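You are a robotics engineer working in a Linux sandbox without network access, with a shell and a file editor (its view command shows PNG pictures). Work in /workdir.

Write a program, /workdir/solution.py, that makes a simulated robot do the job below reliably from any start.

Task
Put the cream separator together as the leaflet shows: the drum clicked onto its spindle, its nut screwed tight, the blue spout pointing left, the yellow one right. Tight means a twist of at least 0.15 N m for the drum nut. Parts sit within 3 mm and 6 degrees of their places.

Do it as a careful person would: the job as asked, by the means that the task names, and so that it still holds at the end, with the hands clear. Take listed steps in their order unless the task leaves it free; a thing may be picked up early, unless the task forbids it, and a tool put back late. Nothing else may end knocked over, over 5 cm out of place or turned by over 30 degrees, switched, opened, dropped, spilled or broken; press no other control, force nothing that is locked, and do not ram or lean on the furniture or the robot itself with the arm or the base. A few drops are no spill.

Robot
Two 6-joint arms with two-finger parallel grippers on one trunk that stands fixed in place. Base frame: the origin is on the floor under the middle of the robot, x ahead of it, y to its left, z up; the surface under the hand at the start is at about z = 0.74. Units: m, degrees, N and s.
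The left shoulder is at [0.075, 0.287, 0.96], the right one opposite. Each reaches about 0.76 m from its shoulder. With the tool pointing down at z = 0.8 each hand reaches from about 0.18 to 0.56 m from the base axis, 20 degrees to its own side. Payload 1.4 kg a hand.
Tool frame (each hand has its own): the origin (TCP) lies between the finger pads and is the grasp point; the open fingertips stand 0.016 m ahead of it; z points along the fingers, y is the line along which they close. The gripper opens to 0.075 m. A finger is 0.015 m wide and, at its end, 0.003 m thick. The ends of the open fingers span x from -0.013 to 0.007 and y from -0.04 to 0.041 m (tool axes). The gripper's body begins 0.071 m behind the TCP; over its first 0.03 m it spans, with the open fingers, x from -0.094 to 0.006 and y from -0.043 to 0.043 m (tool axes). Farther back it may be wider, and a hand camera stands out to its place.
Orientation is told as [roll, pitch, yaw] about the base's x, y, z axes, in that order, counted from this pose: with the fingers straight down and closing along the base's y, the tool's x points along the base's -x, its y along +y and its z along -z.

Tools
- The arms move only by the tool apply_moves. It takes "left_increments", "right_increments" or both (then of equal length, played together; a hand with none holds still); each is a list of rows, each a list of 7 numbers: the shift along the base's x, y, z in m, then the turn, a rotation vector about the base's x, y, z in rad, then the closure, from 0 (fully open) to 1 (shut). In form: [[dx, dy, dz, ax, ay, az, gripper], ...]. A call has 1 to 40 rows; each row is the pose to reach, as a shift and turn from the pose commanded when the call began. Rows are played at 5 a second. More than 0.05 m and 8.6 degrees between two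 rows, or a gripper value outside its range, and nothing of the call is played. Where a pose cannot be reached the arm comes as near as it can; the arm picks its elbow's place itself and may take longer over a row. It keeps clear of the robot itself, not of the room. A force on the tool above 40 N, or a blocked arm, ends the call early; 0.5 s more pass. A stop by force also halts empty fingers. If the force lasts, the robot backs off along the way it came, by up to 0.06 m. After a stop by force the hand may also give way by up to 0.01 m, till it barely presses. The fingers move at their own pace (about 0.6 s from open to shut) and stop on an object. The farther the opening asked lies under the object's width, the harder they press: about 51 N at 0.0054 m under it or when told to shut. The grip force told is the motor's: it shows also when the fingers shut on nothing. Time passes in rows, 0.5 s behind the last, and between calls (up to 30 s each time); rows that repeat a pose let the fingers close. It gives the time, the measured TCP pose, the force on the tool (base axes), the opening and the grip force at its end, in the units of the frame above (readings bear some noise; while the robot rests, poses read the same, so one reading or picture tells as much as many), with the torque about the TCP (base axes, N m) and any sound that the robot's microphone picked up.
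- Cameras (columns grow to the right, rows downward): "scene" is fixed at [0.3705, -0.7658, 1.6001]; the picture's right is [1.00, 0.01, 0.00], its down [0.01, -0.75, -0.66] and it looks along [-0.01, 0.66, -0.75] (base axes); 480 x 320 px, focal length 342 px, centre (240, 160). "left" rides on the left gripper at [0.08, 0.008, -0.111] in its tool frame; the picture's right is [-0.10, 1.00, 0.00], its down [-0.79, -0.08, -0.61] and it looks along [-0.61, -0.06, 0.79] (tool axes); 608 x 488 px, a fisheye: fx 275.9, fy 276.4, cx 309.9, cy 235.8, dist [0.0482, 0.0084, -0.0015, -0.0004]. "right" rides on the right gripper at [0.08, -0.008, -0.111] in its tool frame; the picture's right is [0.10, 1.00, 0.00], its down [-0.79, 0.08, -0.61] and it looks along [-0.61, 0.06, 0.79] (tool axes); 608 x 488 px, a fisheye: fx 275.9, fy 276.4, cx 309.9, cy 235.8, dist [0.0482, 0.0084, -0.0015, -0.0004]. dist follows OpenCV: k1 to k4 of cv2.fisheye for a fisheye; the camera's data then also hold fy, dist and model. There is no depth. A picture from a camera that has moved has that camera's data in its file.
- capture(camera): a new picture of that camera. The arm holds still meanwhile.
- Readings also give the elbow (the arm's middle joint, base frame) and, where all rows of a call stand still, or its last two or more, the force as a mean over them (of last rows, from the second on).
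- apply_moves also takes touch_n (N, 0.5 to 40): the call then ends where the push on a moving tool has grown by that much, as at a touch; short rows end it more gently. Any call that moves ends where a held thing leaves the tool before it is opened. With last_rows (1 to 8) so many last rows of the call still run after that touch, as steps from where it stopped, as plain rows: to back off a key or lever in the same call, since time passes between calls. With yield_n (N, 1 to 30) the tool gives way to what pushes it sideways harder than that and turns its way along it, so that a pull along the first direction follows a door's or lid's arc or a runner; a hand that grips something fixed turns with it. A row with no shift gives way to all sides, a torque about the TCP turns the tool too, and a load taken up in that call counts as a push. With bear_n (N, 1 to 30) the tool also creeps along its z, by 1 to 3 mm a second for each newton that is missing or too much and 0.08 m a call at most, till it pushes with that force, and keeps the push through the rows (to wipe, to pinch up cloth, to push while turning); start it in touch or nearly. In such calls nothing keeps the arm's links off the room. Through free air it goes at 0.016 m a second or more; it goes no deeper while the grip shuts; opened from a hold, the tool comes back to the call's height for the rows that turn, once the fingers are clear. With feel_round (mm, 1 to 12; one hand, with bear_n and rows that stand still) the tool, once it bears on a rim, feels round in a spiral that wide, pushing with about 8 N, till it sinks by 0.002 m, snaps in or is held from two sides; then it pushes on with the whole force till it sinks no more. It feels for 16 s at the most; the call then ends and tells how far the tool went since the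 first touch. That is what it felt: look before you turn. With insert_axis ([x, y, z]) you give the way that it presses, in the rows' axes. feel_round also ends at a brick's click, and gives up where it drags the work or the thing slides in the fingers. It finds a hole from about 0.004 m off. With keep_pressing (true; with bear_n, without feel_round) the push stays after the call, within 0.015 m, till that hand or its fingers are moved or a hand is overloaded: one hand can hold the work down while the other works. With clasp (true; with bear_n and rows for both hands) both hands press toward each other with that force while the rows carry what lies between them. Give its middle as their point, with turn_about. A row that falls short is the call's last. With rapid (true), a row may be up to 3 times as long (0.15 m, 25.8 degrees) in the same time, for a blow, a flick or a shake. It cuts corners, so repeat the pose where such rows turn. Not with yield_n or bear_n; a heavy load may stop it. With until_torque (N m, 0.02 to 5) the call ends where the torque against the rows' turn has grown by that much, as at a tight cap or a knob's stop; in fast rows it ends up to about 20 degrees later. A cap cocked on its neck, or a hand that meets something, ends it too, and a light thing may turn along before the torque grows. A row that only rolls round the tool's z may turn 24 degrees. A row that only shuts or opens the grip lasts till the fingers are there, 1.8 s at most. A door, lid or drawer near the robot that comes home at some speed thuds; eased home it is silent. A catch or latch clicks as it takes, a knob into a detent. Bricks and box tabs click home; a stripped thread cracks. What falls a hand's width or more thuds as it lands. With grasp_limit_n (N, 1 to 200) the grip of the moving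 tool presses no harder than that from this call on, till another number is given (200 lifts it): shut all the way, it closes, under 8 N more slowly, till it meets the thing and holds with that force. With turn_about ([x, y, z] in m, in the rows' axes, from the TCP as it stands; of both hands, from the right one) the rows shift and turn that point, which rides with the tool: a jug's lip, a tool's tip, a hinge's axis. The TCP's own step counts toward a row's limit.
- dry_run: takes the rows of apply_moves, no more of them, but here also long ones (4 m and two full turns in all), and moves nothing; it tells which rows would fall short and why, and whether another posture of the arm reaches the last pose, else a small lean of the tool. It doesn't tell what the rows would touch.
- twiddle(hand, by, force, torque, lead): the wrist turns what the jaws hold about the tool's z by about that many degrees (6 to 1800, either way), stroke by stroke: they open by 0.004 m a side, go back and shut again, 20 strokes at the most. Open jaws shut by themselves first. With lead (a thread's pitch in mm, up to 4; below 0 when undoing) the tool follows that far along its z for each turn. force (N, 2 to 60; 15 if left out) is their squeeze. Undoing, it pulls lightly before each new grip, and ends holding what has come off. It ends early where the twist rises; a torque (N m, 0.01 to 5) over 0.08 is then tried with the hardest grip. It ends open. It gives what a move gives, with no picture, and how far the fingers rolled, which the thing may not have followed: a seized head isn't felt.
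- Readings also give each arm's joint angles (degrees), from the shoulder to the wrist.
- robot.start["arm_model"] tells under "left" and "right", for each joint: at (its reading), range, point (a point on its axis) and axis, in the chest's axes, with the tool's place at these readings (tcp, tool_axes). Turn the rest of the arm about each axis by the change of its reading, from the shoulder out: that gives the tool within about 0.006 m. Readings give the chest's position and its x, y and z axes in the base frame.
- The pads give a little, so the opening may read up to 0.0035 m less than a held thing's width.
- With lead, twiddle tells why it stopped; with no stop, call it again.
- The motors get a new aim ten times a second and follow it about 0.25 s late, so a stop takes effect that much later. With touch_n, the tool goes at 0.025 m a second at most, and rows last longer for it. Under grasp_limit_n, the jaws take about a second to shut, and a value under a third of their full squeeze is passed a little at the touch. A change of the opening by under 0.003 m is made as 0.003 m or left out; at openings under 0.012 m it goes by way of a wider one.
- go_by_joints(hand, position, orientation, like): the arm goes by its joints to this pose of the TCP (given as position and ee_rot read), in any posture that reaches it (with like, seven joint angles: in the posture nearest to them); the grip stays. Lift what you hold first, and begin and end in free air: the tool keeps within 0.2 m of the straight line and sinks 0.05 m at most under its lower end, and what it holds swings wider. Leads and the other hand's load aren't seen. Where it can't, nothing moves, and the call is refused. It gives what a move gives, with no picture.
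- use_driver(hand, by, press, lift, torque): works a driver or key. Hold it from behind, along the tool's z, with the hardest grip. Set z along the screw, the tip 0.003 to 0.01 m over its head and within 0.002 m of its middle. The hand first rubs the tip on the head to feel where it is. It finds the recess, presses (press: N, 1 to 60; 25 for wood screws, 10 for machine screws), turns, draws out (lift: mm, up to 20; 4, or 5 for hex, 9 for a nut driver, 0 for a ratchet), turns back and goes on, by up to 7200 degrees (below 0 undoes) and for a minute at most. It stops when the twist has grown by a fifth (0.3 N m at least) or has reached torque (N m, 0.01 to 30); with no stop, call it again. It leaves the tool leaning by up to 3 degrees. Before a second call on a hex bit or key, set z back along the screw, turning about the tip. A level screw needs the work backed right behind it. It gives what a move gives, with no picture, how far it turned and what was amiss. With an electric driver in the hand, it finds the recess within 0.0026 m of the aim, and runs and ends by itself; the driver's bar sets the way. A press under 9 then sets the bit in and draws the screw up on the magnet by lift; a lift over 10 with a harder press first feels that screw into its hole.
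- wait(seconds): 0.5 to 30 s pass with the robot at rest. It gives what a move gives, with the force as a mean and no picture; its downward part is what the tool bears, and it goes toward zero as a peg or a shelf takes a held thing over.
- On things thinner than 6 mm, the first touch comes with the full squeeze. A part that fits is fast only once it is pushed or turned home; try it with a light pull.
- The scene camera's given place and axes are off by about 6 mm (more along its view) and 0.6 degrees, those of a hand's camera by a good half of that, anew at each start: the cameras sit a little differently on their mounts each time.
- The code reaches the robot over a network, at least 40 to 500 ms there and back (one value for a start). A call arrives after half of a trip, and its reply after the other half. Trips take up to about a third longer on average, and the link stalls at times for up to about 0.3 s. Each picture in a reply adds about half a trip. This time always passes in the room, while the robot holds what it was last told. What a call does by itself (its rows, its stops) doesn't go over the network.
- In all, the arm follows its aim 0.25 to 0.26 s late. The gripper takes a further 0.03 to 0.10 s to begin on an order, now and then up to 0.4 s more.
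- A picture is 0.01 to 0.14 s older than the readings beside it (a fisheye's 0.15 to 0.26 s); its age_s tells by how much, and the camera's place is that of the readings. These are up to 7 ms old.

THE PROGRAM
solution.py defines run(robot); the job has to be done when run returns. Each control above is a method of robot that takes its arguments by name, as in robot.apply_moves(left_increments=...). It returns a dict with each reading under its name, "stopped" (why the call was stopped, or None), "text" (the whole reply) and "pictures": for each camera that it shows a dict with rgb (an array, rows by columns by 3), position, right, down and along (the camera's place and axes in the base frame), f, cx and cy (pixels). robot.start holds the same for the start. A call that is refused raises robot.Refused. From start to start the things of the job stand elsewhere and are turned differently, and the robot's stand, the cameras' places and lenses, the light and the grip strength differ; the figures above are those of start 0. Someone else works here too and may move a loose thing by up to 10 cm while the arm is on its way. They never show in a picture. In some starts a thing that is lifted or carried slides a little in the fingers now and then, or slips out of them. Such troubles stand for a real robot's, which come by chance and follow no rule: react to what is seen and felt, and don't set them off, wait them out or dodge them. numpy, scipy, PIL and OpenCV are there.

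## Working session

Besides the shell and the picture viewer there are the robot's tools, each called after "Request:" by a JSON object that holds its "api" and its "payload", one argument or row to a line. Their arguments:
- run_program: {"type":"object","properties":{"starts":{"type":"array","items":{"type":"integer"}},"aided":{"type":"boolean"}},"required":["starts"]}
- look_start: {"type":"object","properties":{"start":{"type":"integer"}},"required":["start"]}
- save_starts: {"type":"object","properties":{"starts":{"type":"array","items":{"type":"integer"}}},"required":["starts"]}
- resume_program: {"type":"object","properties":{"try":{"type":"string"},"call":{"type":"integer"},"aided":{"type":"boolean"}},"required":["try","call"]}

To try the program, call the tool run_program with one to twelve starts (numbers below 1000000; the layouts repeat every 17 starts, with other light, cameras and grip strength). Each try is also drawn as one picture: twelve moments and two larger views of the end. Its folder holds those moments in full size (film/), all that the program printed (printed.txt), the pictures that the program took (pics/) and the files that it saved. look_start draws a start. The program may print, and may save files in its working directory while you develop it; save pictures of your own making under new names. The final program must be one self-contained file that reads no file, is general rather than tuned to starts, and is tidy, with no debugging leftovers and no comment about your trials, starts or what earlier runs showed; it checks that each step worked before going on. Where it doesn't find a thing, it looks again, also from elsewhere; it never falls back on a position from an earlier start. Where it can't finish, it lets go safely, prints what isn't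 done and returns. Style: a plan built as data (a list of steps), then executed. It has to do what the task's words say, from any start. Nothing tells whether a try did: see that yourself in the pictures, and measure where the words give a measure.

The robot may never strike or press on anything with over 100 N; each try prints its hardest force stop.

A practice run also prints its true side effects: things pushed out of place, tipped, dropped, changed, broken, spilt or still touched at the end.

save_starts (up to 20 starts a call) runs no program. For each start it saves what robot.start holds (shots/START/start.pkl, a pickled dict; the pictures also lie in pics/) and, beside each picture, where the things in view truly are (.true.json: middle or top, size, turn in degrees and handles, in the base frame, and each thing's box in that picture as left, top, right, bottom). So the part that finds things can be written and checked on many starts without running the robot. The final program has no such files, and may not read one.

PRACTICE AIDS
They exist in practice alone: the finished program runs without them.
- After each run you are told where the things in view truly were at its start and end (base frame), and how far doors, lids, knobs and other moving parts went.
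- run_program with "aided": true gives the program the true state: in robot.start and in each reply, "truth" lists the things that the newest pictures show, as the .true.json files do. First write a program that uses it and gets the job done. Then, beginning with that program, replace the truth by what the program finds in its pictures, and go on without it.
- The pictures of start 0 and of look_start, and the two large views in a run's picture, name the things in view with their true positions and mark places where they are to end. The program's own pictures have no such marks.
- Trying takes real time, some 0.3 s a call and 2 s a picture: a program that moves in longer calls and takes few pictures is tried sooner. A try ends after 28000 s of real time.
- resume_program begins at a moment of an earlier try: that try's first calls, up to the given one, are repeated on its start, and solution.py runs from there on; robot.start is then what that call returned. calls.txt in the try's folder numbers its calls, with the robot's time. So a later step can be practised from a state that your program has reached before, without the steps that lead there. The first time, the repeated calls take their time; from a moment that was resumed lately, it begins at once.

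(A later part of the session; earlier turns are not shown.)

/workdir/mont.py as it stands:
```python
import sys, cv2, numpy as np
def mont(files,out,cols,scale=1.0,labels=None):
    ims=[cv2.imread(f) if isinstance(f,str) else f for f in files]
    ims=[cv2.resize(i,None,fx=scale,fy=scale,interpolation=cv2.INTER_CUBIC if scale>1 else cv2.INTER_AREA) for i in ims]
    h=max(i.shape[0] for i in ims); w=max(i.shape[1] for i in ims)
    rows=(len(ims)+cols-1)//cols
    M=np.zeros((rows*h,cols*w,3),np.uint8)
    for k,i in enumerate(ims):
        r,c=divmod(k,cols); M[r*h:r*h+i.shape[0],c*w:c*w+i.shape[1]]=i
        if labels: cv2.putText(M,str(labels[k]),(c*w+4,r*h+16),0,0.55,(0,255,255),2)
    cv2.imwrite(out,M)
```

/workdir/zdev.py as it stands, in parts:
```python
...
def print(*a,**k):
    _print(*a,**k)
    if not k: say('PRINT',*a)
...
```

View /workdir/runs/059_start65/film.png

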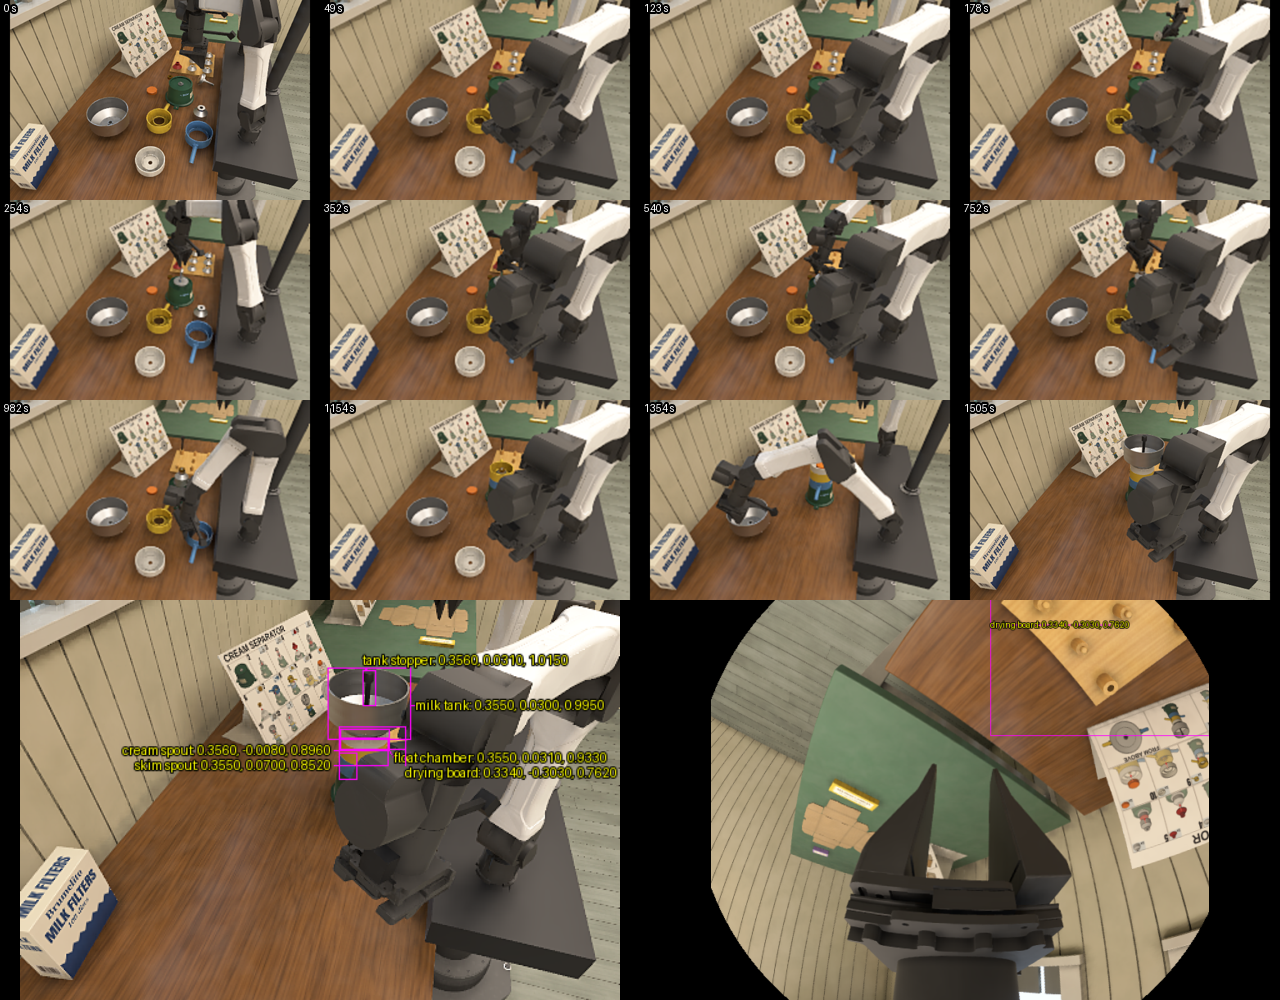

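View /workdir/runs/059_start71/film.png

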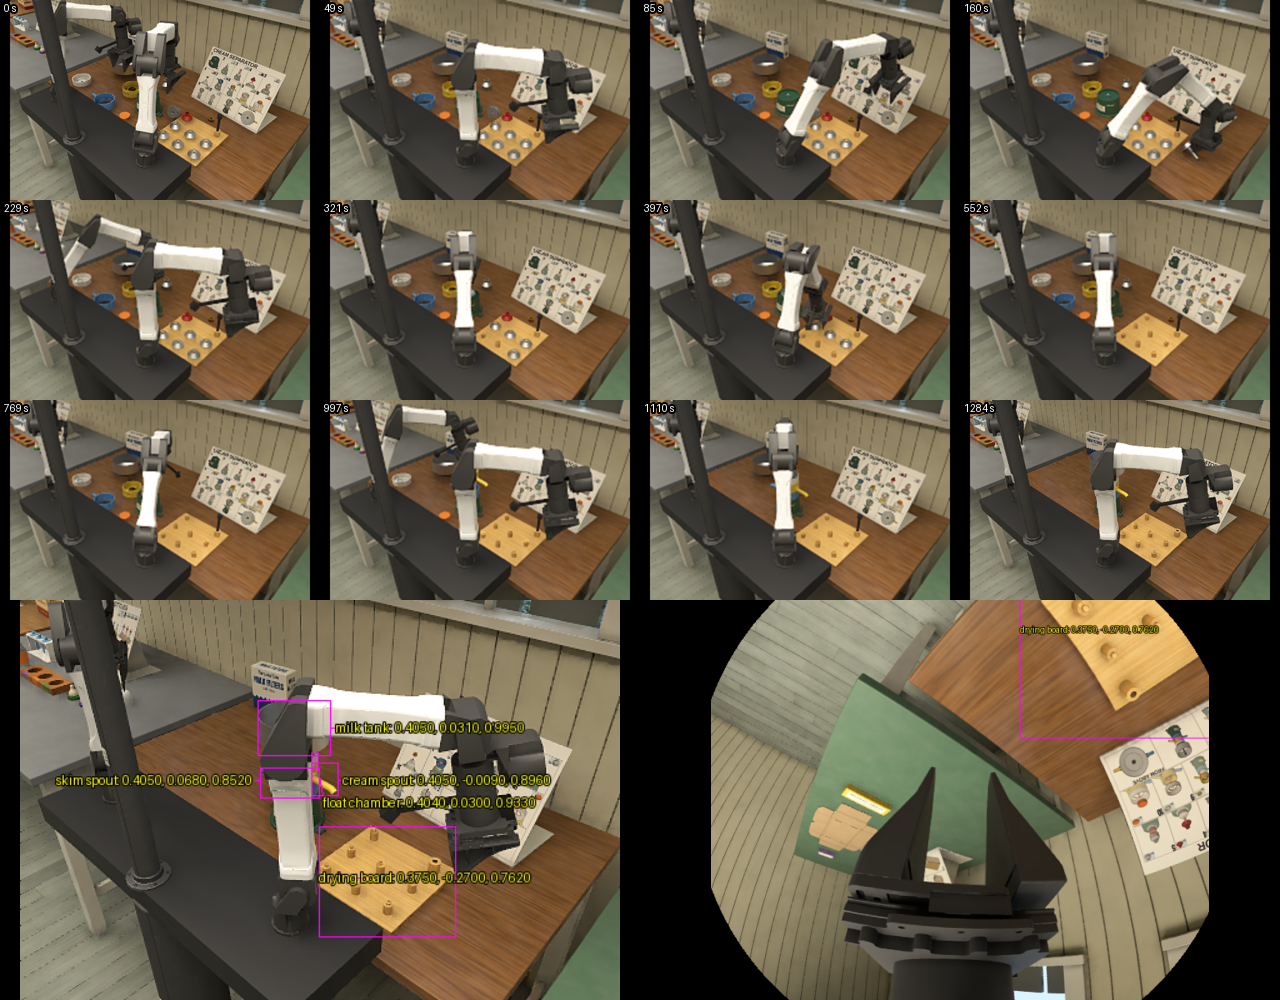

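```bash
cd /workdir && sed -n 455,530p runs/059_start65/calls.txt | cut -c1-200; ls runs/059_start65/pics | sed -n '1,6p;200,260p' | tr '\n' ' '; echo; ls runs/059_start71/pics | tail -24 | tr '\n' ' '; cat sh.py
```

```text
455 1022.8 s apply_moves
456 1024.2 s apply_moves
457 1026.8 s apply_moves
458 1026.9 s capture
459 1027.5 s dry_run
460 1032.3 s apply_moves
461 1032.3 s capture
462 1035.3 s apply_moves
463 1035.3 s capture
464 1037.1 s apply_moves
465 1038.5 s apply_moves
466 1039.9 s apply_moves
467 1042.2 s apply_moves
468 1044.1 s apply_moves
469 1045.3 s apply_moves
470 1048.3 s apply_moves
471 1048.3 s capture
472 1050.2 s apply_moves
473 1050.5 s dry_run
474 1055.1 s apply_moves
475 1055.2 s capture
476 1055.4 s capture
477 1058.1 s apply_moves
478 1058.2 s capture
479 1060.5 s apply_moves
480 1062.3 s apply_moves
481 1064.0 s apply_moves
482 1064.8 s apply_moves
483 1065.6 s go_by_joints
484 1068.0 s apply_moves
485 1069.5 s apply_moves
486 1069.8 s dry_run
487 1073.3 s apply_moves
488 1073.4 s capture
489 1074.8 s apply_moves
490 1075.2 s dry_run
491 1083.5 s apply_moves
492 1083.6 s capture
493 1085.0 s apply_moves
494 1085.4 s dry_run
495 1093.8 s apply_moves
496 1094.0 s capture
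497 1095.4 s apply_moves
498 1095.7 s dry_run
499 1100.0 s apply_moves
500 1100.1 s capture
501 1101.4 s apply_moves
502 1101.8 s dry_run
503 1110.0 s apply_moves
504 1110.1 s capture
505 1110.3 s capture
506 1113.8 s apply_moves
507 1113.8 s capture
508 1116.1 s apply_moves
509 1117.7 s apply_moves
510 1119.3 s apply_moves
511 1120.6 s apply_moves
512 1126.4 s apply_moves
513 1127.8 s apply_moves
514 1130.4 s apply_moves
515 1130.4 s capture
516 1130.8 s capture
517 1132.4 s apply_moves
518 1132.8 s dry_run
519 1138.2 s apply_moves
520 1138.4 s dry_run
521 1145.4 s apply_moves
522 1145.5 s capture
523 1146.9 s apply_moves
524 1147.3 s dry_run
525 1154.2 s apply_moves
526 1154.7 s dry_run
527 1162.0 s apply_moves
528 1162.1 s capture
529 1163.5 s apply_moves
530 1163.8 s dry_run
000_left.json 000_left.png 000_right.json 000_right.png 000_scene.json 000_scene.png 441_right.png 446_right.json 446_right.png 452_right.json 452_right.png 477_left.json 477_left.png 479_left.json 479_left.png 484_left.json 484_left.png 487_left.json 487_left.png 489_left.json 489_left.png 497_left.json 497_left.png 501_left.json 501_left.png 503_left.json 503_left.png 507_left.json 507_left.png 510_left.json 510_left.png 513_left.json 513_left.png 521_left.json 521_left.png 525_left.json 525_left.png 526_left.json 526_left.png 528_left.json 528_left.png 538_left.json 538_left.png 542_left.json 542_left.png 547_left.json 547_left.png 551_left.json 551_left.png 555_left.json 555_left.png 556_left.json 556_left.png 558_left.json 558_left.png 566_left.json 566_left.png 567_left.json 567_left.png 573_right.json 573_right.png 580_left.json 580_left.png 586_right.json 586_right.png 590_right.json 590_right.png 
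611_right.json 611_right.png 613_right.json 613_right.png 617_right.json 617_right.png 619_right.json 619_right.png 620_right.json 620_right.png 625_right.json 625_right.png 632_right.json 632_right.png 638_left.json 638_left.png 642_left.json 642_left.png 643_left.json 643_left.png 649_right.json 649_right.png 650_right.json 650_right.png # usage: sh.py RUN n1 n2 ... [raw|full] : zoomed overlays of logged looks
import sys,glob,pickle,cv2,numpy as np
from mont import mont
run=glob.glob('/workdir/runs/'+sys.argv[1]+'*')[0]; opt=[a for a in sys.argv[2:] if not a.isdigit()]; ims=[]; ns=[int(a) for a in sys.argv[2:] if a.isdigit()]
U=lambda v:v/np.linalg.norm(v)
for n in ns:
    d=pickle.load(open(f'{run}/look{n:04}.pkl','rb')); im=cv2.imdecode(d['jpg'],1); o=d['pose'][:3,3]; R=d['pose'][:3,:3]
    def proj(p):
        c=(p-o)@R; r=np.maximum(np.hypot(c[...,0],c[...,1]),1e-9); t=np.minimum(np.arctan2(r,c[...,2]),1.6); return c[...,:2]*(t*np.polyval(d['bend'],t*t)/r)[...,None]*d['focal']+d['centre']
    if 'full' in opt:
        im=im[:370].copy()
        if 'raw' not in opt:
            for u,v in proj(d['edges']): cv2.circle(im,(int(round(u)),int(round(v))),0,(255,0,255),-1)
        ims.append(cv2.rotate(im,cv2.ROTATE_180)); continue
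    W=400; a=d['target']-o; D=np.linalg.norm(a); a=a/D; r=U(np.cross(a,[0,0,1])); dn=np.cross(a,r); f=W/2/min(d['half']/D,1.0)
    u,v=np.meshgrid(np.arange(W)-W/2,np.arange(W)-W/2); m=proj(o+(a+u[...,None]/f*r+v[...,None]/f*dn)).astype(np.float32)
    im=cv2.remap(im,m[...,0],m[...,1],cv2.INTER_LANCZOS4); c=d['edges']-o
    if 'raw' not in opt:
        for x,y,z in zip(c@r,c@dn,c@a):
            if z>0.01: cv2.circle(im,(int(round(x/z*f+W/2)),int(round(y/z*f+W/2))),1,(255,0,255),-1)
    ims.append(im)
mont(ims,'/workdir/v/a.png',min(len(ims),3 if 'full' in opt else 4),labels=ns)
```

```bash
cd /workdir && cat src/g_rig.py
```

```text
# ---------------------------------------------------------------- moving and looking

FRICTION = np.array([0.28, 0.2, 0.25, 0.42, 0.6, 0.6]) * DEG
SCATTER = np.array([0.1, 0.2, 0.3, 0.25, 0.15, 0.15]) * DEG
STIFFNESS = np.array([80, 80, 80, 10, 10, 10])
FINE_JOINTS = [1, 3, 4]
MISHAPS = ("out of reach", "leant on something")
TIGHT = 0.27  # a twist that, less the joints' friction, is well over what the nut needs
BRISK, CALM, SLOW = 35 * MM, 12 * MM, 4 * MM


def strides(tools):
    """How far the tool goes between poses, with a radian of turn counted as 0.3 m."""
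    cosines = (np.sum(tools[..., 1:, :3, :3] * tools[..., :-1, :3, :3], axis=(-1, -2)) - 1) / 2
    return np.maximum(norm(np.diff(tools[..., :3, 3], axis=-2)), 0.3 * np.arccos(np.clip(cosines, -1, 1)))


def subdivided(hand, postures, most):
    """The postures, with as many between them as keep every stride under most."""
    postures = np.array(postures)
    while (counts := np.ceil(strides(tool_at(hand, postures)) / most + 1e-9).astype(int)).max() > 1:
        legs = [np.linspace(a, b, n + 1)[1:] for a, b, n in zip(postures, postures[1:], counts)]
        postures = np.vstack([postures[0]] + legs)
    return postures


def paced(hand, postures, pace):
    """One posture for each row along a path, easing in and out."""
    postures = subdivided(hand, postures, 10 * MM)
    along = np.r_[0, np.cumsum(strides(tool_at(hand, postures)) + 1e-9)]
    marks = [along[-1]]
    while marks[-1] > 0:
        marks.append(marks[-1] - min(pace, 0.8 * MM + 0.6 * (along[-1] - marks[-1]), 5 * MM + 0.4 * marks[-1]))
    return np.stack([np.interp(marks[::-1], along, column) for column in postures.T], 1)


class Servo:
    """Learns how far each joint trails its command: by a drift, by the load, and by friction when it moves."""

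    def __init__(self, hand):
        self.hand, self.mass = hand, 0.0
        self.drift, self.scale = np.zeros(6), np.ones(6)
        self.covariance = np.tile(np.diag([0.2 * DEG, 0.2]) ** 2, (6, 1, 1))

    def loads(self, joints):
        """The held weight's torques, and the friction as an angle; it grows with what a joint bears."""
        tool, points, axes = linkage(self.hand, joints)
        held = np.cross(axes, tool[:3, 3] - points)[:, 2] * 9.81 * self.mass
        return held, FRICTION + 0.17 * np.abs(held - weight_torques(tool, points, axes)) / STIFFNESS

    def friction(self, joints):
        return self.scale * self.loads(joints)[1]

    def trail(self, joints, directions=0):
        held, friction = self.loads(joints)
        return self.drift + held / STIFFNESS + directions * self.scale * friction

    def doubt(self, angle):
        self.covariance[:, 0, 0] += angle**2

    def learn(self, joints, directions, trail):
        surprise = np.clip(trail - self.trail(joints, directions), -3 * SCATTER, 3 * SCATTER)
        for j in np.flatnonzero(directions):
            terms = np.array([1, directions[j] * self.loads(joints)[1][j]])
            shared = self.covariance[j] @ terms
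            gain = shared / (terms @ shared + SCATTER[j] ** 2)
            self.drift[j] += gain[0] * surprise[j]
            self.scale[j] = np.clip(self.scale[j] + gain[1] * surprise[j], 0.3, 2.5)
            self.covariance[j] += np.diag([0.03 * DEG, 0.02]) ** 2 - np.outer(gain, shared)


class Rig:
    """The robot: moves that make up for the joints' friction, and pictures that go into the belief."""

    sounds = ""

    def __init__(self, robot, kinds):
        self.robot, self.belief = robot, Belief(kinds)
        self.servos = {hand: Servo(hand) for hand in SIDE}
        self.closure = {hand: 0.0 for hand in SIDE}
        self.commands = {hand: self.read_joints(robot.start, hand) for hand in SIDE}
        self.take(robot.start)

    @staticmethod
    def read_joints(reply, hand):
        rotation = Rotation.from_euler("xyz", reply[hand + "_ee_rot"], degrees=True).as_matrix()
        return joints_for(hand, frame(reply[hand + "_position"], rotation @ DOWN))

    def take(self, reply):
        self.reply = reply
        self.sounds += "".join(line for line in reply["text"].splitlines() if line.startswith("heard"))
        joints = {hand: self.read_joints(reply, hand) for hand in SIDE}
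        self.belief.follow({hand: Reading(joints[hand], self.commands[hand] - joints[hand], reply[hand + "_width"])
                            for hand in SIDE})

    def joints(self, hand):
        return self.belief.readings[hand].joints

    def width(self, hand):
        return self.belief.readings[hand].width

    def anchor(self, hand):
        """Gives the arm a command that is known exactly, where it stands."""
        tool = tool_at(hand, self.joints(hand))
        angles = Rotation.from_matrix(tool[:3, :3] @ DOWN).as_euler("xyz", degrees=True)
        reply = self.robot.go_by_joints(hand=hand, position=tool[:3, 3].tolist(), orientation=angles.tolist())
        self.commands[hand] = self.joints(hand)
        self.take(reply)

    def rows(self, hand, commands):
        """Joint commands as rows, with turns that run on past half a circle."""
        start, rows = tool_at(hand, self.commands[hand]), [np.zeros(7)]
        for tool in tool_at(hand, commands):
            row = np.r_[difference(tool, start), self.closure[hand]]
            if norm(row[3:6] - rows[-1][3:6]) > np.pi:
                row[3:6] -= 2 * np.pi * unit(row[3:6])
            rows.append(row)
        return np.array(rows[1:])

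    def play(self, hand, commands, **options):
        """Sends joint commands, in as few calls as their number and their turns allow."""
        commands = subdivided(hand, np.vstack([self.commands[hand], commands]), 42 * MM)[1:]
        while len(commands):
            rows = self.rows(hand, commands[:40])
            count = 1 + np.cumprod(norm(np.diff(rows[:, 3:6], axis=0)) < 8.5 * DEG).sum()
            reply = self.robot.apply_moves(**{hand + "_increments": rows[:count].tolist()}, **options)
            self.commands[hand], commands = commands[count - 1], commands[count:]
            self.take(reply)
            if why := reply["stopped"] or next((words for words in MISHAPS if words in reply["text"]), None):
                self.anchor(hand)
                raise Trouble(f"the {hand} arm was stopped: {why}")

    def move(self, hand, postures, pace, free=True):
        """Takes the joints' readings through these postures, then eases the command so that they rest."""
        servo = self.servos[hand]
        path = paced(hand, np.vstack([self.joints(hand), postures]), pace)
        steps = np.diff(path, axis=0)
        directions = np.sign(steps) * (np.abs(steps).sum(0) > 0.05 * DEG)
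        commands = np.array([joints + servo.trail(joints, way) for joints, way in zip(path[1:], directions)])
        start = self.joints(hand)
        self.play(hand, np.vstack([commands, commands[-1], path[-1] + servo.trail(path[-1])]))
        servo.doubt(0.008 * min(norm(path[-1] - start), 0.6))
        if free:
            steady = np.cumprod(directions[::-1] == directions[-1], axis=0)[::-1]
            beyond = (self.joints(hand) - path[-1]) * directions[-1]
            telling = (beyond < -2 * SCATTER) | (np.abs(np.sum(steps * steady, axis=0)) > 2 * SCATTER)
            servo.learn(path[-1], directions[-1] * telling, commands[-1] - self.joints(hand))

    def postures_to(self, hand, tool):
        """The postures along a straight line from where the tool is."""
        start = self.belief.tool(hand)
        count = int(strides(np.array([start, tool]))[0] / (15 * MM)) + 1
        postures = np.array([self.belief.joints_to(hand, blend(start, tool, (i + 1) / count)) for i in range(count)])
        if joint_room(postures).min() < min(0, joint_room(self.joints(hand)) - 0.2 * DEG):
            raise Trouble(f"the {hand} arm can't reach")
        return postures

    def glide(self, hand, tool, pace=CALM, free=True):
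        self.move(hand, self.postures_to(hand, tool), pace, free)

    def urge(self, hand, goal, axes, within):
        """Brings the tool near a goal against a light drag, by aiming past it along these axes."""
        aim = goal
        for _ in range(4):
            self.glide(hand, aim, SLOW, free=False)
            short = (goal - self.belief.tool(hand))[:3, 3] @ axes
            if norm(short) < within:
                break
            aim = shifted(aim, axes @ np.clip(short, -6 * MM, 6 * MM))

    def nudge(self, hand, point, shift, free=True):
        """Shifts a point that rides with the tool by shoulder and wrist alone: few joints, little error."""
        change = np.zeros(6)
        change[FINE_JOINTS] = np.linalg.solve(point_slopes(hand, self.joints(hand), point)[:, FINE_JOINTS], shift)
        if np.abs(change).max() > 4 * DEG or joint_room(self.joints(hand) + change) < 0:
            self.glide(hand, shifted(self.belief.tool(hand), shift), SLOW, free)
        else:
            self.move(hand, [self.joints(hand) + change], SLOW, free)

    def sinking(self, hand, point, depth):
        """The shoulder's turn that lowers a point riding with the tool, and the point's shift with it."""
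        slope = point_slopes(hand, self.joints(hand), point)[:, 1]
        return np.eye(6)[1] * depth / -slope[2], slope * depth / -slope[2]

    def swing(self, hand, point, shift):
        """The wrist's turn that shifts a point riding with the tool sideways."""
        slopes = point_slopes(hand, self.joints(hand), point)
        return np.r_[0, 0, 0, np.linalg.solve(slopes[:2, 3:5], shift[:2]), 0]

    def rub(self, hand, point, shift, reach, depth=5 * MM):
        """Bears lightly on a rim, and sweeps a point to and fro round a place so that it drops into a hole there."""
        joints = self.joints(hand)
        slopes, friction = point_slopes(hand, joints, point), self.servos[hand].friction(joints)
        levers, force = norm(slopes[:2].T), depth * STIFFNESS[1] / slopes[2, 1] ** 2
        middle = joints + self.servos[hand].trail(joints) + self.swing(hand, point, shift)
        middle -= force * slopes[2] / STIFFNESS
        slow = np.interp(np.arange(37), [0, 3, 14, 34, 36], [0, 0, 1, -1, -1])
        commands = np.tile(middle, (37, 1))
        commands[:, 1] += friction[1]
        commands[:, 3] += slow * reach / levers[3] + np.sign(np.diff(slow, prepend=0)) * friction[3]
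        drag = friction[4] + 0.5 * force * levers[4] / STIFFNESS[4]
        commands[:, 4] += np.resize([0, 1, 0, -1], 37) * (reach / levers[4] + drag)
        self.play(hand, np.vstack([commands, middle]))

    def press(self, hand, tool, force):
        """Pushes down from about this pose, by winding up the soft joints, and eases off again."""
        joints = self.belief.joints_to(hand, tool)
        wind = point_slopes(hand, joints, tool_at(hand, joints)[:3, 3]).T @ (-force * Z) / STIFFNESS
        rising = np.linspace(0, 1, int(force / 3.5) + 2)
        self.play(hand, joints + self.servos[hand].trail(joints) + np.r_[rising, 1, rising[::-1]][:, None] * wind)

    def wind(self, hand, tools):
        """Takes a tool that grips something through these poses; gives the twist about z that holds it back.

        That is the less of what the robot reckons and what the joints' give shows. Wound-up joints are eased again.
        """
        servo, path = self.servos[hand], np.array([self.belief.joints_to(hand, tool) for tool in tools])
        commands = [joints + servo.trail(joints, way) for joints, way in zip(path[1:], np.sign(np.diff(path, axis=0)))]
        self.play(hand, np.array(commands + commands[-1:]))
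        upright, joints = linkage(hand, path[-1])[2][:, 2], self.joints(hand)
        twist = min(upright @ (joints - path[-1]) / np.sum(upright**2 / STIFFNESS), self.reply[hand + "_ft_torque"][2])
        if twist > TIGHT:
            self.play(hand, [joints + servo.trail(joints)])
        return twist

    def reaches(self, hand, postures):
        """Whether the robot itself finds this path in reach and clear of its own body."""
        postures = subdivided(hand, np.vstack([self.joints(hand), postures]), 60 * MM)[1:]
        some = np.unique(np.linspace(0, len(postures) - 1, 40).astype(int))
        reply = self.robot.dry_run(**{hand + "_increments": self.rows(hand, postures[some]).tolist()})
        return "fall short" not in reply["text"]

    def set_opening(self, hand, opening, force=200):
        self.closure[hand] = float(np.clip(1 - opening / OPEN, 0, 1))
        self.play(hand, np.tile(self.commands[hand], (3, 1)), grasp_limit_n=force)

    def picture(self, hand):
        return Picture(self.robot.capture(camera=hand)["pictures"][hand], hand, self.belief.readings)
```

```bash
cd /workdir && sed -n 280,440p src/i_job.py
```

```text
                    closest = self.photograph(self.planner.viewpoints(thing, middle))
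                    guess = best_of(self.guesses_round(middle, 30 * MM, closest, thing, part, guess.pose))
                if guess and guess.merit > LIKELY:
                    self.belief.suppose(thing, guess.pose, guess.deviations)
                    sweep(self.belief, closest, [thing])
                    thing.missed, thing.faint = False, norm(carry(thing.pose, thing.middle) - place) < 4 * MM
                    return
                refuted.append(middle)

    def doubted(self):
        return [thing for thing in self.belief.known() if thing.missed and not thing.fitted and not thing.holder]

    def find_lost(self, thing, part):
        """Looks for all that has gone from its place; this thing has to be found."""
        for other in self.doubted() + [thing] * (thing.pose is None):
            self.search(other, part if other is thing else None)
        if thing.pose is None:
            raise Trouble(f"the {thing.kind} was not found")

    # ---- moving

    def park(self, hand):
        if hand not in self.parked:
            self.go(hand, mirrored(hand, PARKED))
            self.parked.add(hand)

    def travel(self, hand, tool, beyond=None):
        """Goes to a tool pose with the other arm out of the way."""
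        self.park(OTHER[hand])
        self.parked.discard(hand)
        self.go(hand, tool, beyond)

    def go(self, hand, tool, beyond=None):
        """Takes a clear path to a tool pose, if the robot finds it in reach, and the pose beyond it too."""
        self.hand, further = hand, [] if beyond is None else [self.belief.joints_to(hand, beyond)]
        self.get_clear(hand)
        for path, _ in zip(self.planner.paths(hand, tool), range(4)):
            postures = [self.belief.joints_to(hand, pose) for pose in tool_at(hand, path)]
            if self.rig.reaches(hand, postures + further):
                self.rig.move(hand, postures, BRISK)
                if self.belief.held(hand):
                    self.belief.slide(self.belief.held(hand), 1)
                return
        raise Trouble(f"the {hand} arm finds no clear way")

    def rise(self, hand, height):
        """Takes the tool straight up or down; at the end of the arm's reach, it leans a little or goes less far."""
        tool = self.belief.tool(hand)
        sideways = unit(np.cross(Z, tool[:3, 3] - shoulder(hand)))
        for share, lean in product((1, 0.6, 0.3), (0, -3, 3, -7, 7)):
            goal = nudged(tool, np.r_[share * height * Z, lean * DEG * sideways], tool[:3, 3])
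            if joint_room(self.belief.joints_to(hand, goal)) > 0.5 * DEG:
                return self.rig.glide(hand, goal)

    def get_clear(self, hand, least=0):
        if height := max(least, self.planner.freeing_rise(hand)):
            self.rise(hand, height)

    # ---- handling

    def approach(self, thing, grasp):
        """Brings the open fingers over a grasp, and looks."""
        if not grasp:
            thing.missed = True
            raise Trouble(f"the {thing.kind} can't be gripped where it is")
        hand, tool, self.grasp = grasp.hand, thing.pose @ grasp.pose, grasp
        self.shunned[hand].append(tool)
        self.rig.set_opening(hand, grasp.grip.opening * MM)
        self.travel(hand, self.planner.hover(hand, tool, max(50 * MM, TABLE + 95 * MM - tool[2, 3])), tool)
        self.confirm(hand, thing)

    def straddle(self, thing, grasp):
        """Lowers the open fingers round a thing."""
        rig, hand = self.rig, grasp.hand
        rig.glide(hand, shifted(thing.pose @ grasp.pose, NEAR * Z))
        self.confirm(hand, thing)
        rig.glide(hand, thing.pose @ grasp.pose, SLOW)
        for _ in range(2):
            tool = self.belief.tool(hand)[:3, 3]
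            if norm(shift := (thing.pose @ grasp.pose)[:3, 3] - tool) > 1.2 * MM:
                rig.nudge(hand, tool, shift)

    def take(self, thing, grasp):
        """Grips a thing where it stands."""
        self.approach(thing, grasp)
        if any(norm((other.pose - thing.pose)[:2, 3]) < 0.3 for other in self.doubted()):
            raise Trouble("something nearby has moved")
        self.straddle(thing, grasp)
        self.rig.set_opening(grasp.hand, 0)
        if not self.holds(grasp.hand):
            thing.missed = True
            raise Trouble(f"the fingers did not close on the {thing.kind}")
        self.shunned[grasp.hand].pop()
        self.belief.suppose(thing, thing.pose, spread(1.5, 1.5, 2.5, 2.5), grasp.hand)

    def holds(self, hand):
        width = self.grasp.grip.width * MM
        return max(width - 5 * MM, 0.5 * MM) < self.rig.width(hand) < width + 4 * MM

    def lift(self, thing, part):
        """Lifts a held thing straight off the stack or its peg, or from the table and out from under other things."""
        hand, pose = thing.holder, self.belief.where(thing)
        self.rig.servos[hand].mass = part.mass
        height = carry(pose, thing.body.skin(8 * MM))[:, 2].min() - TABLE
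        if self.on_stack(thing):
            self.rise(hand, max(part.clear - self.lifted(thing, part), 5) * MM)
        elif height < 7 * MM:
            self.rig.move(hand, [self.belief.joints_to(hand, way) for way in self.planner.way_up(hand)], CALM)
        elif height < LIFT + 10 * MM:
            self.rise(hand, LIFT + 18 * MM - height)

    def let_go(self, hand, thing, rests_at, rise, doubt=2):
        """Opens the fingers and takes the hand away upward."""
        self.rig.set_opening(hand, self.rig.width(hand) + PLAY + 1.5 * MM)
        self.belief.suppose(thing, rests_at, spread(doubt, doubt, doubt, 3))
        self.rig.servos[hand].mass = 0
        self.get_clear(hand, rise)

    def set_down(self, thing, stages):
        """Puts a held thing on the table, at the first of these poses that the hand can reach."""
        hand = thing.holder
        stages = (self.planner.best_spin(thing, stage, LIFT, self.rig.width(hand) + PLAY) for stage in stages)
        stage = next((stage for stage in stages if stage is not None), None)
        if stage is None:
            raise Trouble(f"the {thing.kind} can't be put down as it is held")
        self.travel(hand, shifted(stage, LIFT * Z) @ inverse(thing.pose), stage @ inverse(thing.pose))
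        self.look(hand, thing)
        self.rig.glide(hand, shifted(stage, 6 * MM * Z) @ inverse(thing.pose))
        self.rig.glide(hand, shifted(stage, -2 * MM * Z) @ inverse(thing.pose), SLOW, free=False)
        self.let_go(hand, thing, self.belief.where(thing), LIFT)
        self.confirm(hand, thing)

    def fetch(self, thing, part):
        """Gets a thing into a hand that can fit it, with a change of grip on the table if need be."""
        for _ in range(3):
            self.take(thing, self.planner.transfer(thing, self.seat_of(part, part.drop), (part.clear - part.drop) * MM))
            self.lift(thing, part)
            self.confirm(self.hand, thing)
            if self.grasp.stage is None:
                return
            self.set_down(thing, chain([self.grasp.stage], self.planner.stages(thing)))
        raise Trouble(f"no good grip on the {thing.kind} was found")

    # ---- fitting

    def pass_gate(self, thing, part, lift, beyond, rubs):
        """Lowers a held part a little way into a snug fit; True if it went in.

        It aims so many millimetres beyond the fit, along the camera's view, which tells distance worst.
        On a rim, it rubs the part about by these reaches.
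        """
        rig, hand, bore = self.rig, thing.holder, part.bore * MM * Z
        gate = carry(self.seat_of(part, lift), bore)
        gate += beyond * MM * unit((gate - self.picture.eye) * [1, 1, 0])

        def point():
            return carry(self.belief.where(thing), bore)

        for _ in range(3):
            miss = point() + rig.sinking(hand, point(), (point() - gate)[2])[1] - gate
            if norm(miss) < part.aim * MM:
```

```bash
cd /workdir && sed -n 420,456p runs/059_start65/calls.txt | tr '\n' ';'; echo; cat runs/059_start65/pics/497_left.json | head -c 900; echo; ls runs/059_start65/pics | grep png | sed -n '95,170p' | tr '\n' ' '; echo; grep -c capture runs/059_start65/calls.txt; grep capture runs/059_start65/calls.txt | awk '{print $1}' | sed -n '92,170p' | tr '\n' ' '; cat mont.py
```

```text
420 949.6 s apply_moves;421 950.3 s apply_moves;422 951.8 s apply_moves;423 954.1 s apply_moves;424 964.0 s apply_moves;425 964.4 s dry_run;426 970.8 s apply_moves;427 971.0 s dry_run;428 977.0 s apply_moves;429 977.0 s capture;430 979.8 s apply_moves;431 979.8 s capture;432 982.1 s apply_moves;433 983.5 s apply_moves;434 986.5 s apply_moves;435 986.5 s capture;436 987.0 s dry_run;437 992.0 s apply_moves;438 992.1 s capture;439 995.6 s apply_moves;440 995.7 s capture;441 997.5 s apply_moves;442 999.8 s apply_moves;443 1001.4 s apply_moves;444 1003.4 s apply_moves;445 1005.3 s apply_moves;446 1006.7 s apply_moves;447 1010.5 s apply_moves;448 1010.5 s capture;449 1013.5 s apply_moves;450 1013.7 s dry_run;451 1017.6 s apply_moves;452 1017.6 s capture;453 1020.4 s apply_moves;454 1020.5 s capture;455 1022.8 s apply_moves;456 1024.2 s apply_moves;
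{"position": [0.3292, 0.1447, 1.0685], "right": [0.8247, 0.5574, 0.0952], "down": [0.3001, -0.5741, 0.7618], "along": [0.4793, -0.5997, -0.6408], "f": 275.9, "cx": 309.9, "cy": 235.8, "fy": 276.4, "dist": [0.0482, 0.0084, -0.0015, -0.0004], "model": "fisheye", "age_s": 0.216}
414_right.png 419_right.png 425_right.png 430_right.png 435_right.png 441_right.png 446_right.png 452_right.png 477_left.png 479_left.png 484_left.png 487_left.png 489_left.png 497_left.png 501_left.png 503_left.png 507_left.png 510_left.png 513_left.png 521_left.png 525_left.png 526_left.png 528_left.png 538_left.png 542_left.png 547_left.png 551_left.png 555_left.png 556_left.png 558_left.png 566_left.png 567_left.png 573_right.png 580_left.png 586_right.png 590_right.png 596_left.png 603_right.png 609_left.png 615_right.png 616_right.png 618_right.png 625_right.png 626_right.png 633_left.png 635_left.png 639_left.png 642_left.png 644_left.png 649_left.png 653_left.png 655_left.png 661_left.png 664_left.png 666_left.png 670_left.png 675_left.png 677_left.png 681_left.png 684_left.png 686_left.png 694_left.png 700_right.png 702_right.png 706_right.png 710_right.png 712_right.png 719_right.png 725_right.png 726_right.png 733_right.png 739_left.png 743_left.png 744_left.png 750_right.png 751_right.png 
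167
369 374 379 384 389 394 399 404 429 431 435 438 440 448 452 454 458 461 463 471 475 476 478 488 492 496 500 504 505 507 515 516 522 528 534 538 544 550 556 562 563 565 572 573 579 581 585 588 590 595 599 601 607 610 612 616 620 622 626 629 631 639 645 647 651 655 657 663 669 670 677 683 687 688 694 695 import sys, cv2, numpy as np
def mont(files,out,cols,scale=1.0,labels=None):
    ims=[cv2.imread(f) if isinstance(f,str) else f for f in files]
    ims=[cv2.resize(i,None,fx=scale,fy=scale,interpolation=cv2.INTER_CUBIC if scale>1 else cv2.INTER_AREA) for i in ims]
    h=max(i.shape[0] for i in ims); w=max(i.shape[1] for i in ims)
    rows=(len(ims)+cols-1)//cols
    M=np.zeros((rows*h,cols*w,3),np.uint8)
    for k,i in enumerate(ims):
        r,c=divmod(k,cols); M[r*h:r*h+i.shape[0],c*w:c*w+i.shape[1]]=i
        if labels: cv2.putText(M,str(labels[k]),(c*w+4,r*h+16),0,0.55,(0,255,255),2)
    cv2.imwrite(out,M)
```

```bash
cd /workdir && python3 -c "
from mont import mont
import cv2
ns=[497,513,521,525,528,538,542,555,558]
mont([cv2.rotate(cv2.imread(f'runs/059_start65/pics/{n}_left.png'),cv2.ROTATE_180) for n in ns],'v/a.png',3,0.85,ns)
fs=['638_left','642_left','643_left','649_right','650_right','632_right']
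mont([cv2.rotate(cv2.imread(f'runs/059_start71/pics/{n}.png'),cv2.ROTATE_180) for n in fs],'v/b.png',3,0.8,fs)
"; for n in 525 526 528 538; do cat runs/059_start65/pics/${n}_left.json | cut -c1-150; echo; done
```

```text
{"position": [0.3527, 0.2406, 0.9993], "right": [0.9966, -0.0497, 0.0653], "down": [-0.082, -0.6333, 0.7695], "along": [0.003, -0.7723, -0.6353], "f":

{"position": [0.3528, 0.2404, 0.9994], "right": [0.9965, -0.0511, 0.0656], "down": [-0.0831, -0.6332, 0.7695], "along": [0.0022, -0.7723, -0.6353], "f

{"position": [0.3534, 0.2395, 0.9616], "right": [0.9964, -0.0534, 0.0656], "down": [-0.0846, -0.6302, 0.7718], "along": [0.0001, -0.7746, -0.6325], "f

{"position": [0.354, 0.2747, 0.9266], "right": [0.9945, -0.0303, 0.1002], "down": [-0.1038, -0.1649, 0.9809], "along": [-0.0133, -0.9858, -0.1671], "f
```

View /workdir/v/a.png

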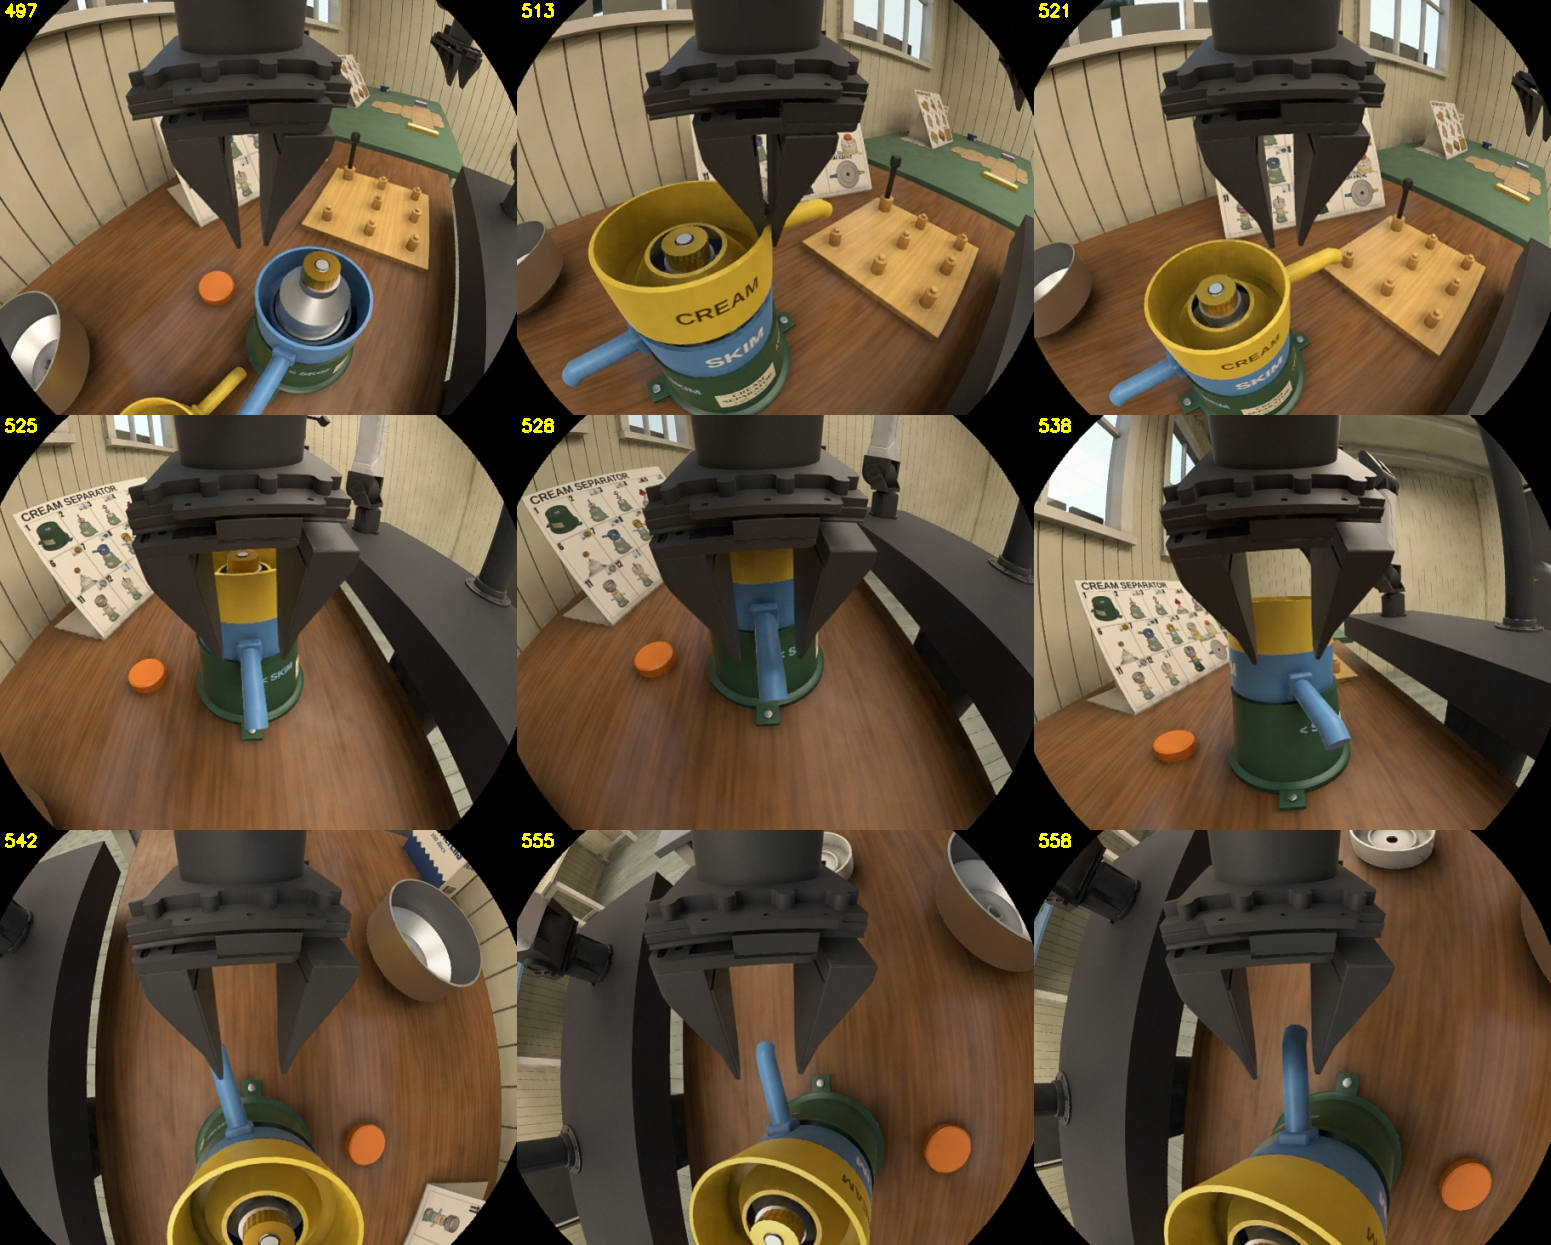

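View /workdir/v/b.png

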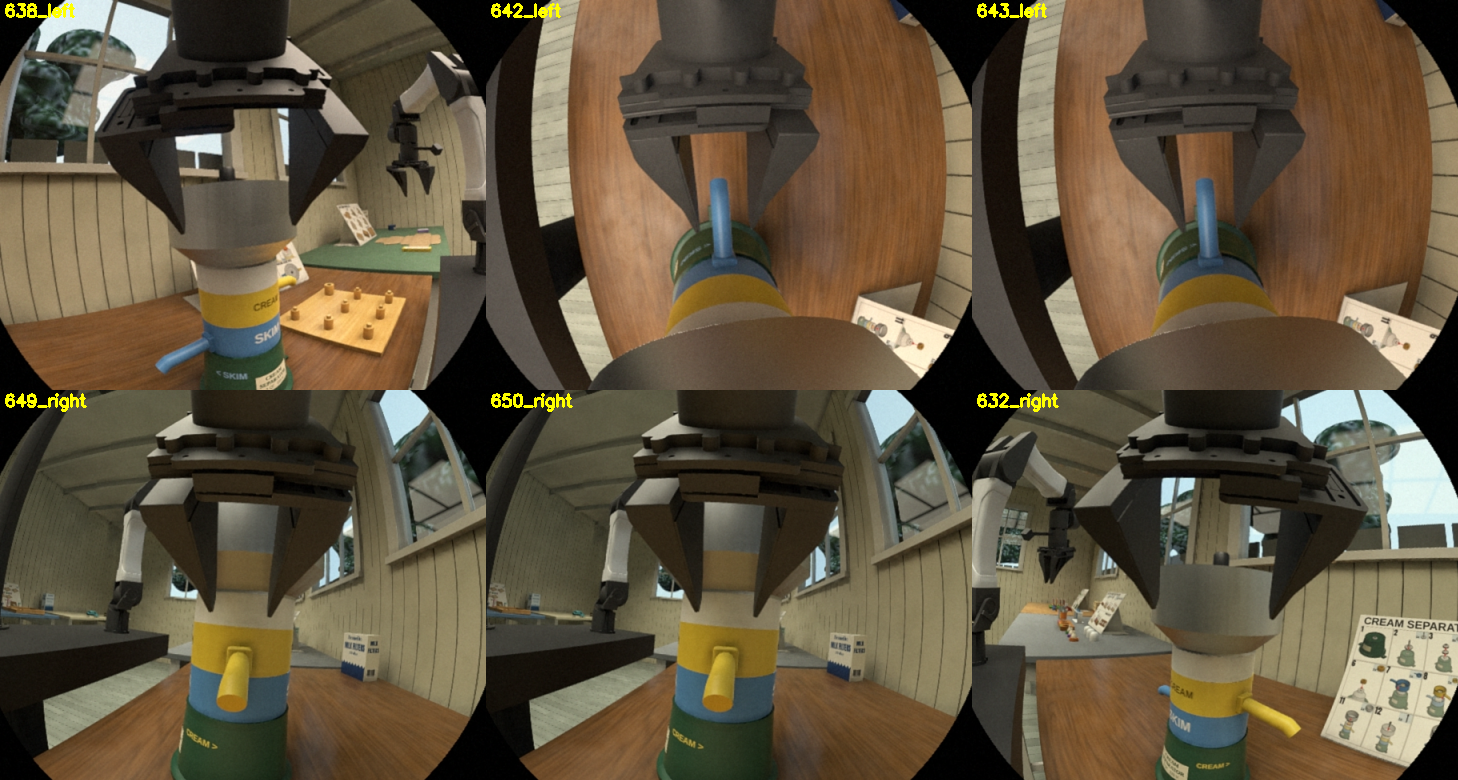

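```bash
cd /workdir && cp solution.py final_059.py && cat > probe65.py <<'EOF'
import numpy as np
def run(robot):
    s = robot.start
    print(s["text"][:1500])
    for t in s.get("truth", []):
        if "spout" in str(t.get("name", t)): print(t)
    for cam in ("left", "scene", "right"):
        r = robot.capture(camera=cam)
        for t in r.get("truth", []):
            if "spout" in str(t.get("name", t)) and cam == "left": print(cam, t)
EOF
cp probe65.py solution.py; grep -n "def fork" -A32 src/h_planning.py; grep -n "spout" src/b_shapes.py src/h_planning.py
```

```text
222:    def fork(self, thing):
223-        """The grasp that best puts the fingers on either side of a spout's nozzle."""
224-        pad = carry(NOZZLE.place, 0.9 * NOZZLE.height * Z)
225-        rotations = [turn(roll * DEG * X) @ pointing(yaw * DEG, pitch * DEG)
226-                     for roll in (0, -25, 25) for yaw in (0, 180) for pitch in range(-60, 61, 15)]
227-        poses = np.array([frame(pad - rotation @ PAD, rotation) for rotation in rotations])
228-        opening, bodies = NOZZLE_GRIP.opening * MM, self.belief.bodies()
229-        costs = {hand: self.stance_costs(hand, thing.pose @ poses, opening, bodies, LIFT) + np.abs(poses[:, 2, 1])
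230-                 for hand in SIDE}
231-        hand = min(SIDE, key=lambda hand: costs[hand].min())
232-        if np.isfinite(costs[hand].min()):
233-            return Grasp(costs[hand].min(), hand, NOZZLE_GRIP, poses[costs[hand].argmin()])
234-
235-    def transfer(self, thing, goal, rise, later=None):
236-        """The best grasp to bring a thing to its goal, directly or by way of a stage on the table.
237-
238-        With later, the bodies as they will stand by then, only the way to a stage is taken now.
239-        """
240-        start, now = thing.pose if thing.kind in SPOUTS else squared(thing.pose), self.belief.bodies(but=thing)
241-        here, leaving = self.options(thing, start, now), self.options(thing, goal, later or now, rise)
242-        best, found = self.match(thing, self.options(thing, start, later) if later else here, leaving), 0
243-        detour = 0.3 if later else 1.8
244-        for stage in self.stages(thing) if not best or best.cost > detour + 2 else ():
245-            first = self.match(thing, here, self.options(thing, stage, now, LIFT, here))
246-            second = first and self.match(thing, self.options(thing, stage, later or now, useful=leaving), leaving)
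247-            if second:
248-                first.cost = max(first.cost, second.cost) + 0.1 * second.cost + detour
249-                first.stage = stage @ inverse(start) @ thing.pose
250-                best, found = first if not best or first.cost < best.cost else best, found + 1
251-            if found >= 8 and best.cost < detour + 1.5 + 0.08 * found:
252-                break
253-        if best:
254-            best.pose = inverse(thing.pose) @ start @ best.pose
src/b_shapes.py:168:    "skim spout": [Turned([(38.3, 5.5), (48, 5.5), (48, 0), (50.5, 0), (50.5, 5.5), (55, 5.5), (55, 50),
src/b_shapes.py:171:    "cream spout": [Turned([(23.7, 26), (42, 5.5), (48, 5.5), (48, 0), (50.5, 0), (50.5, 5.5), (55, 5.5), (55, 50),
src/b_shapes.py:183:SPOUTS = ("skim spout", "cream spout")
src/b_shapes.py:184:HUE_OF = {"base": "green", "top disc": "red", "drum nut": "brass", "skim spout": "blue", "cream spout": "yellow",
src/h_planning.py:25:    "skim spout": [Grip(53.4, (34, 38), 3.2, 21)],
src/h_planning.py:26:    "cream spout": [Grip(53.4, (32, 38), 3.2, 21)],
src/h_planning.py:223:        """The grasp that best puts the fingers on either side of a spout's nozzle."""
```

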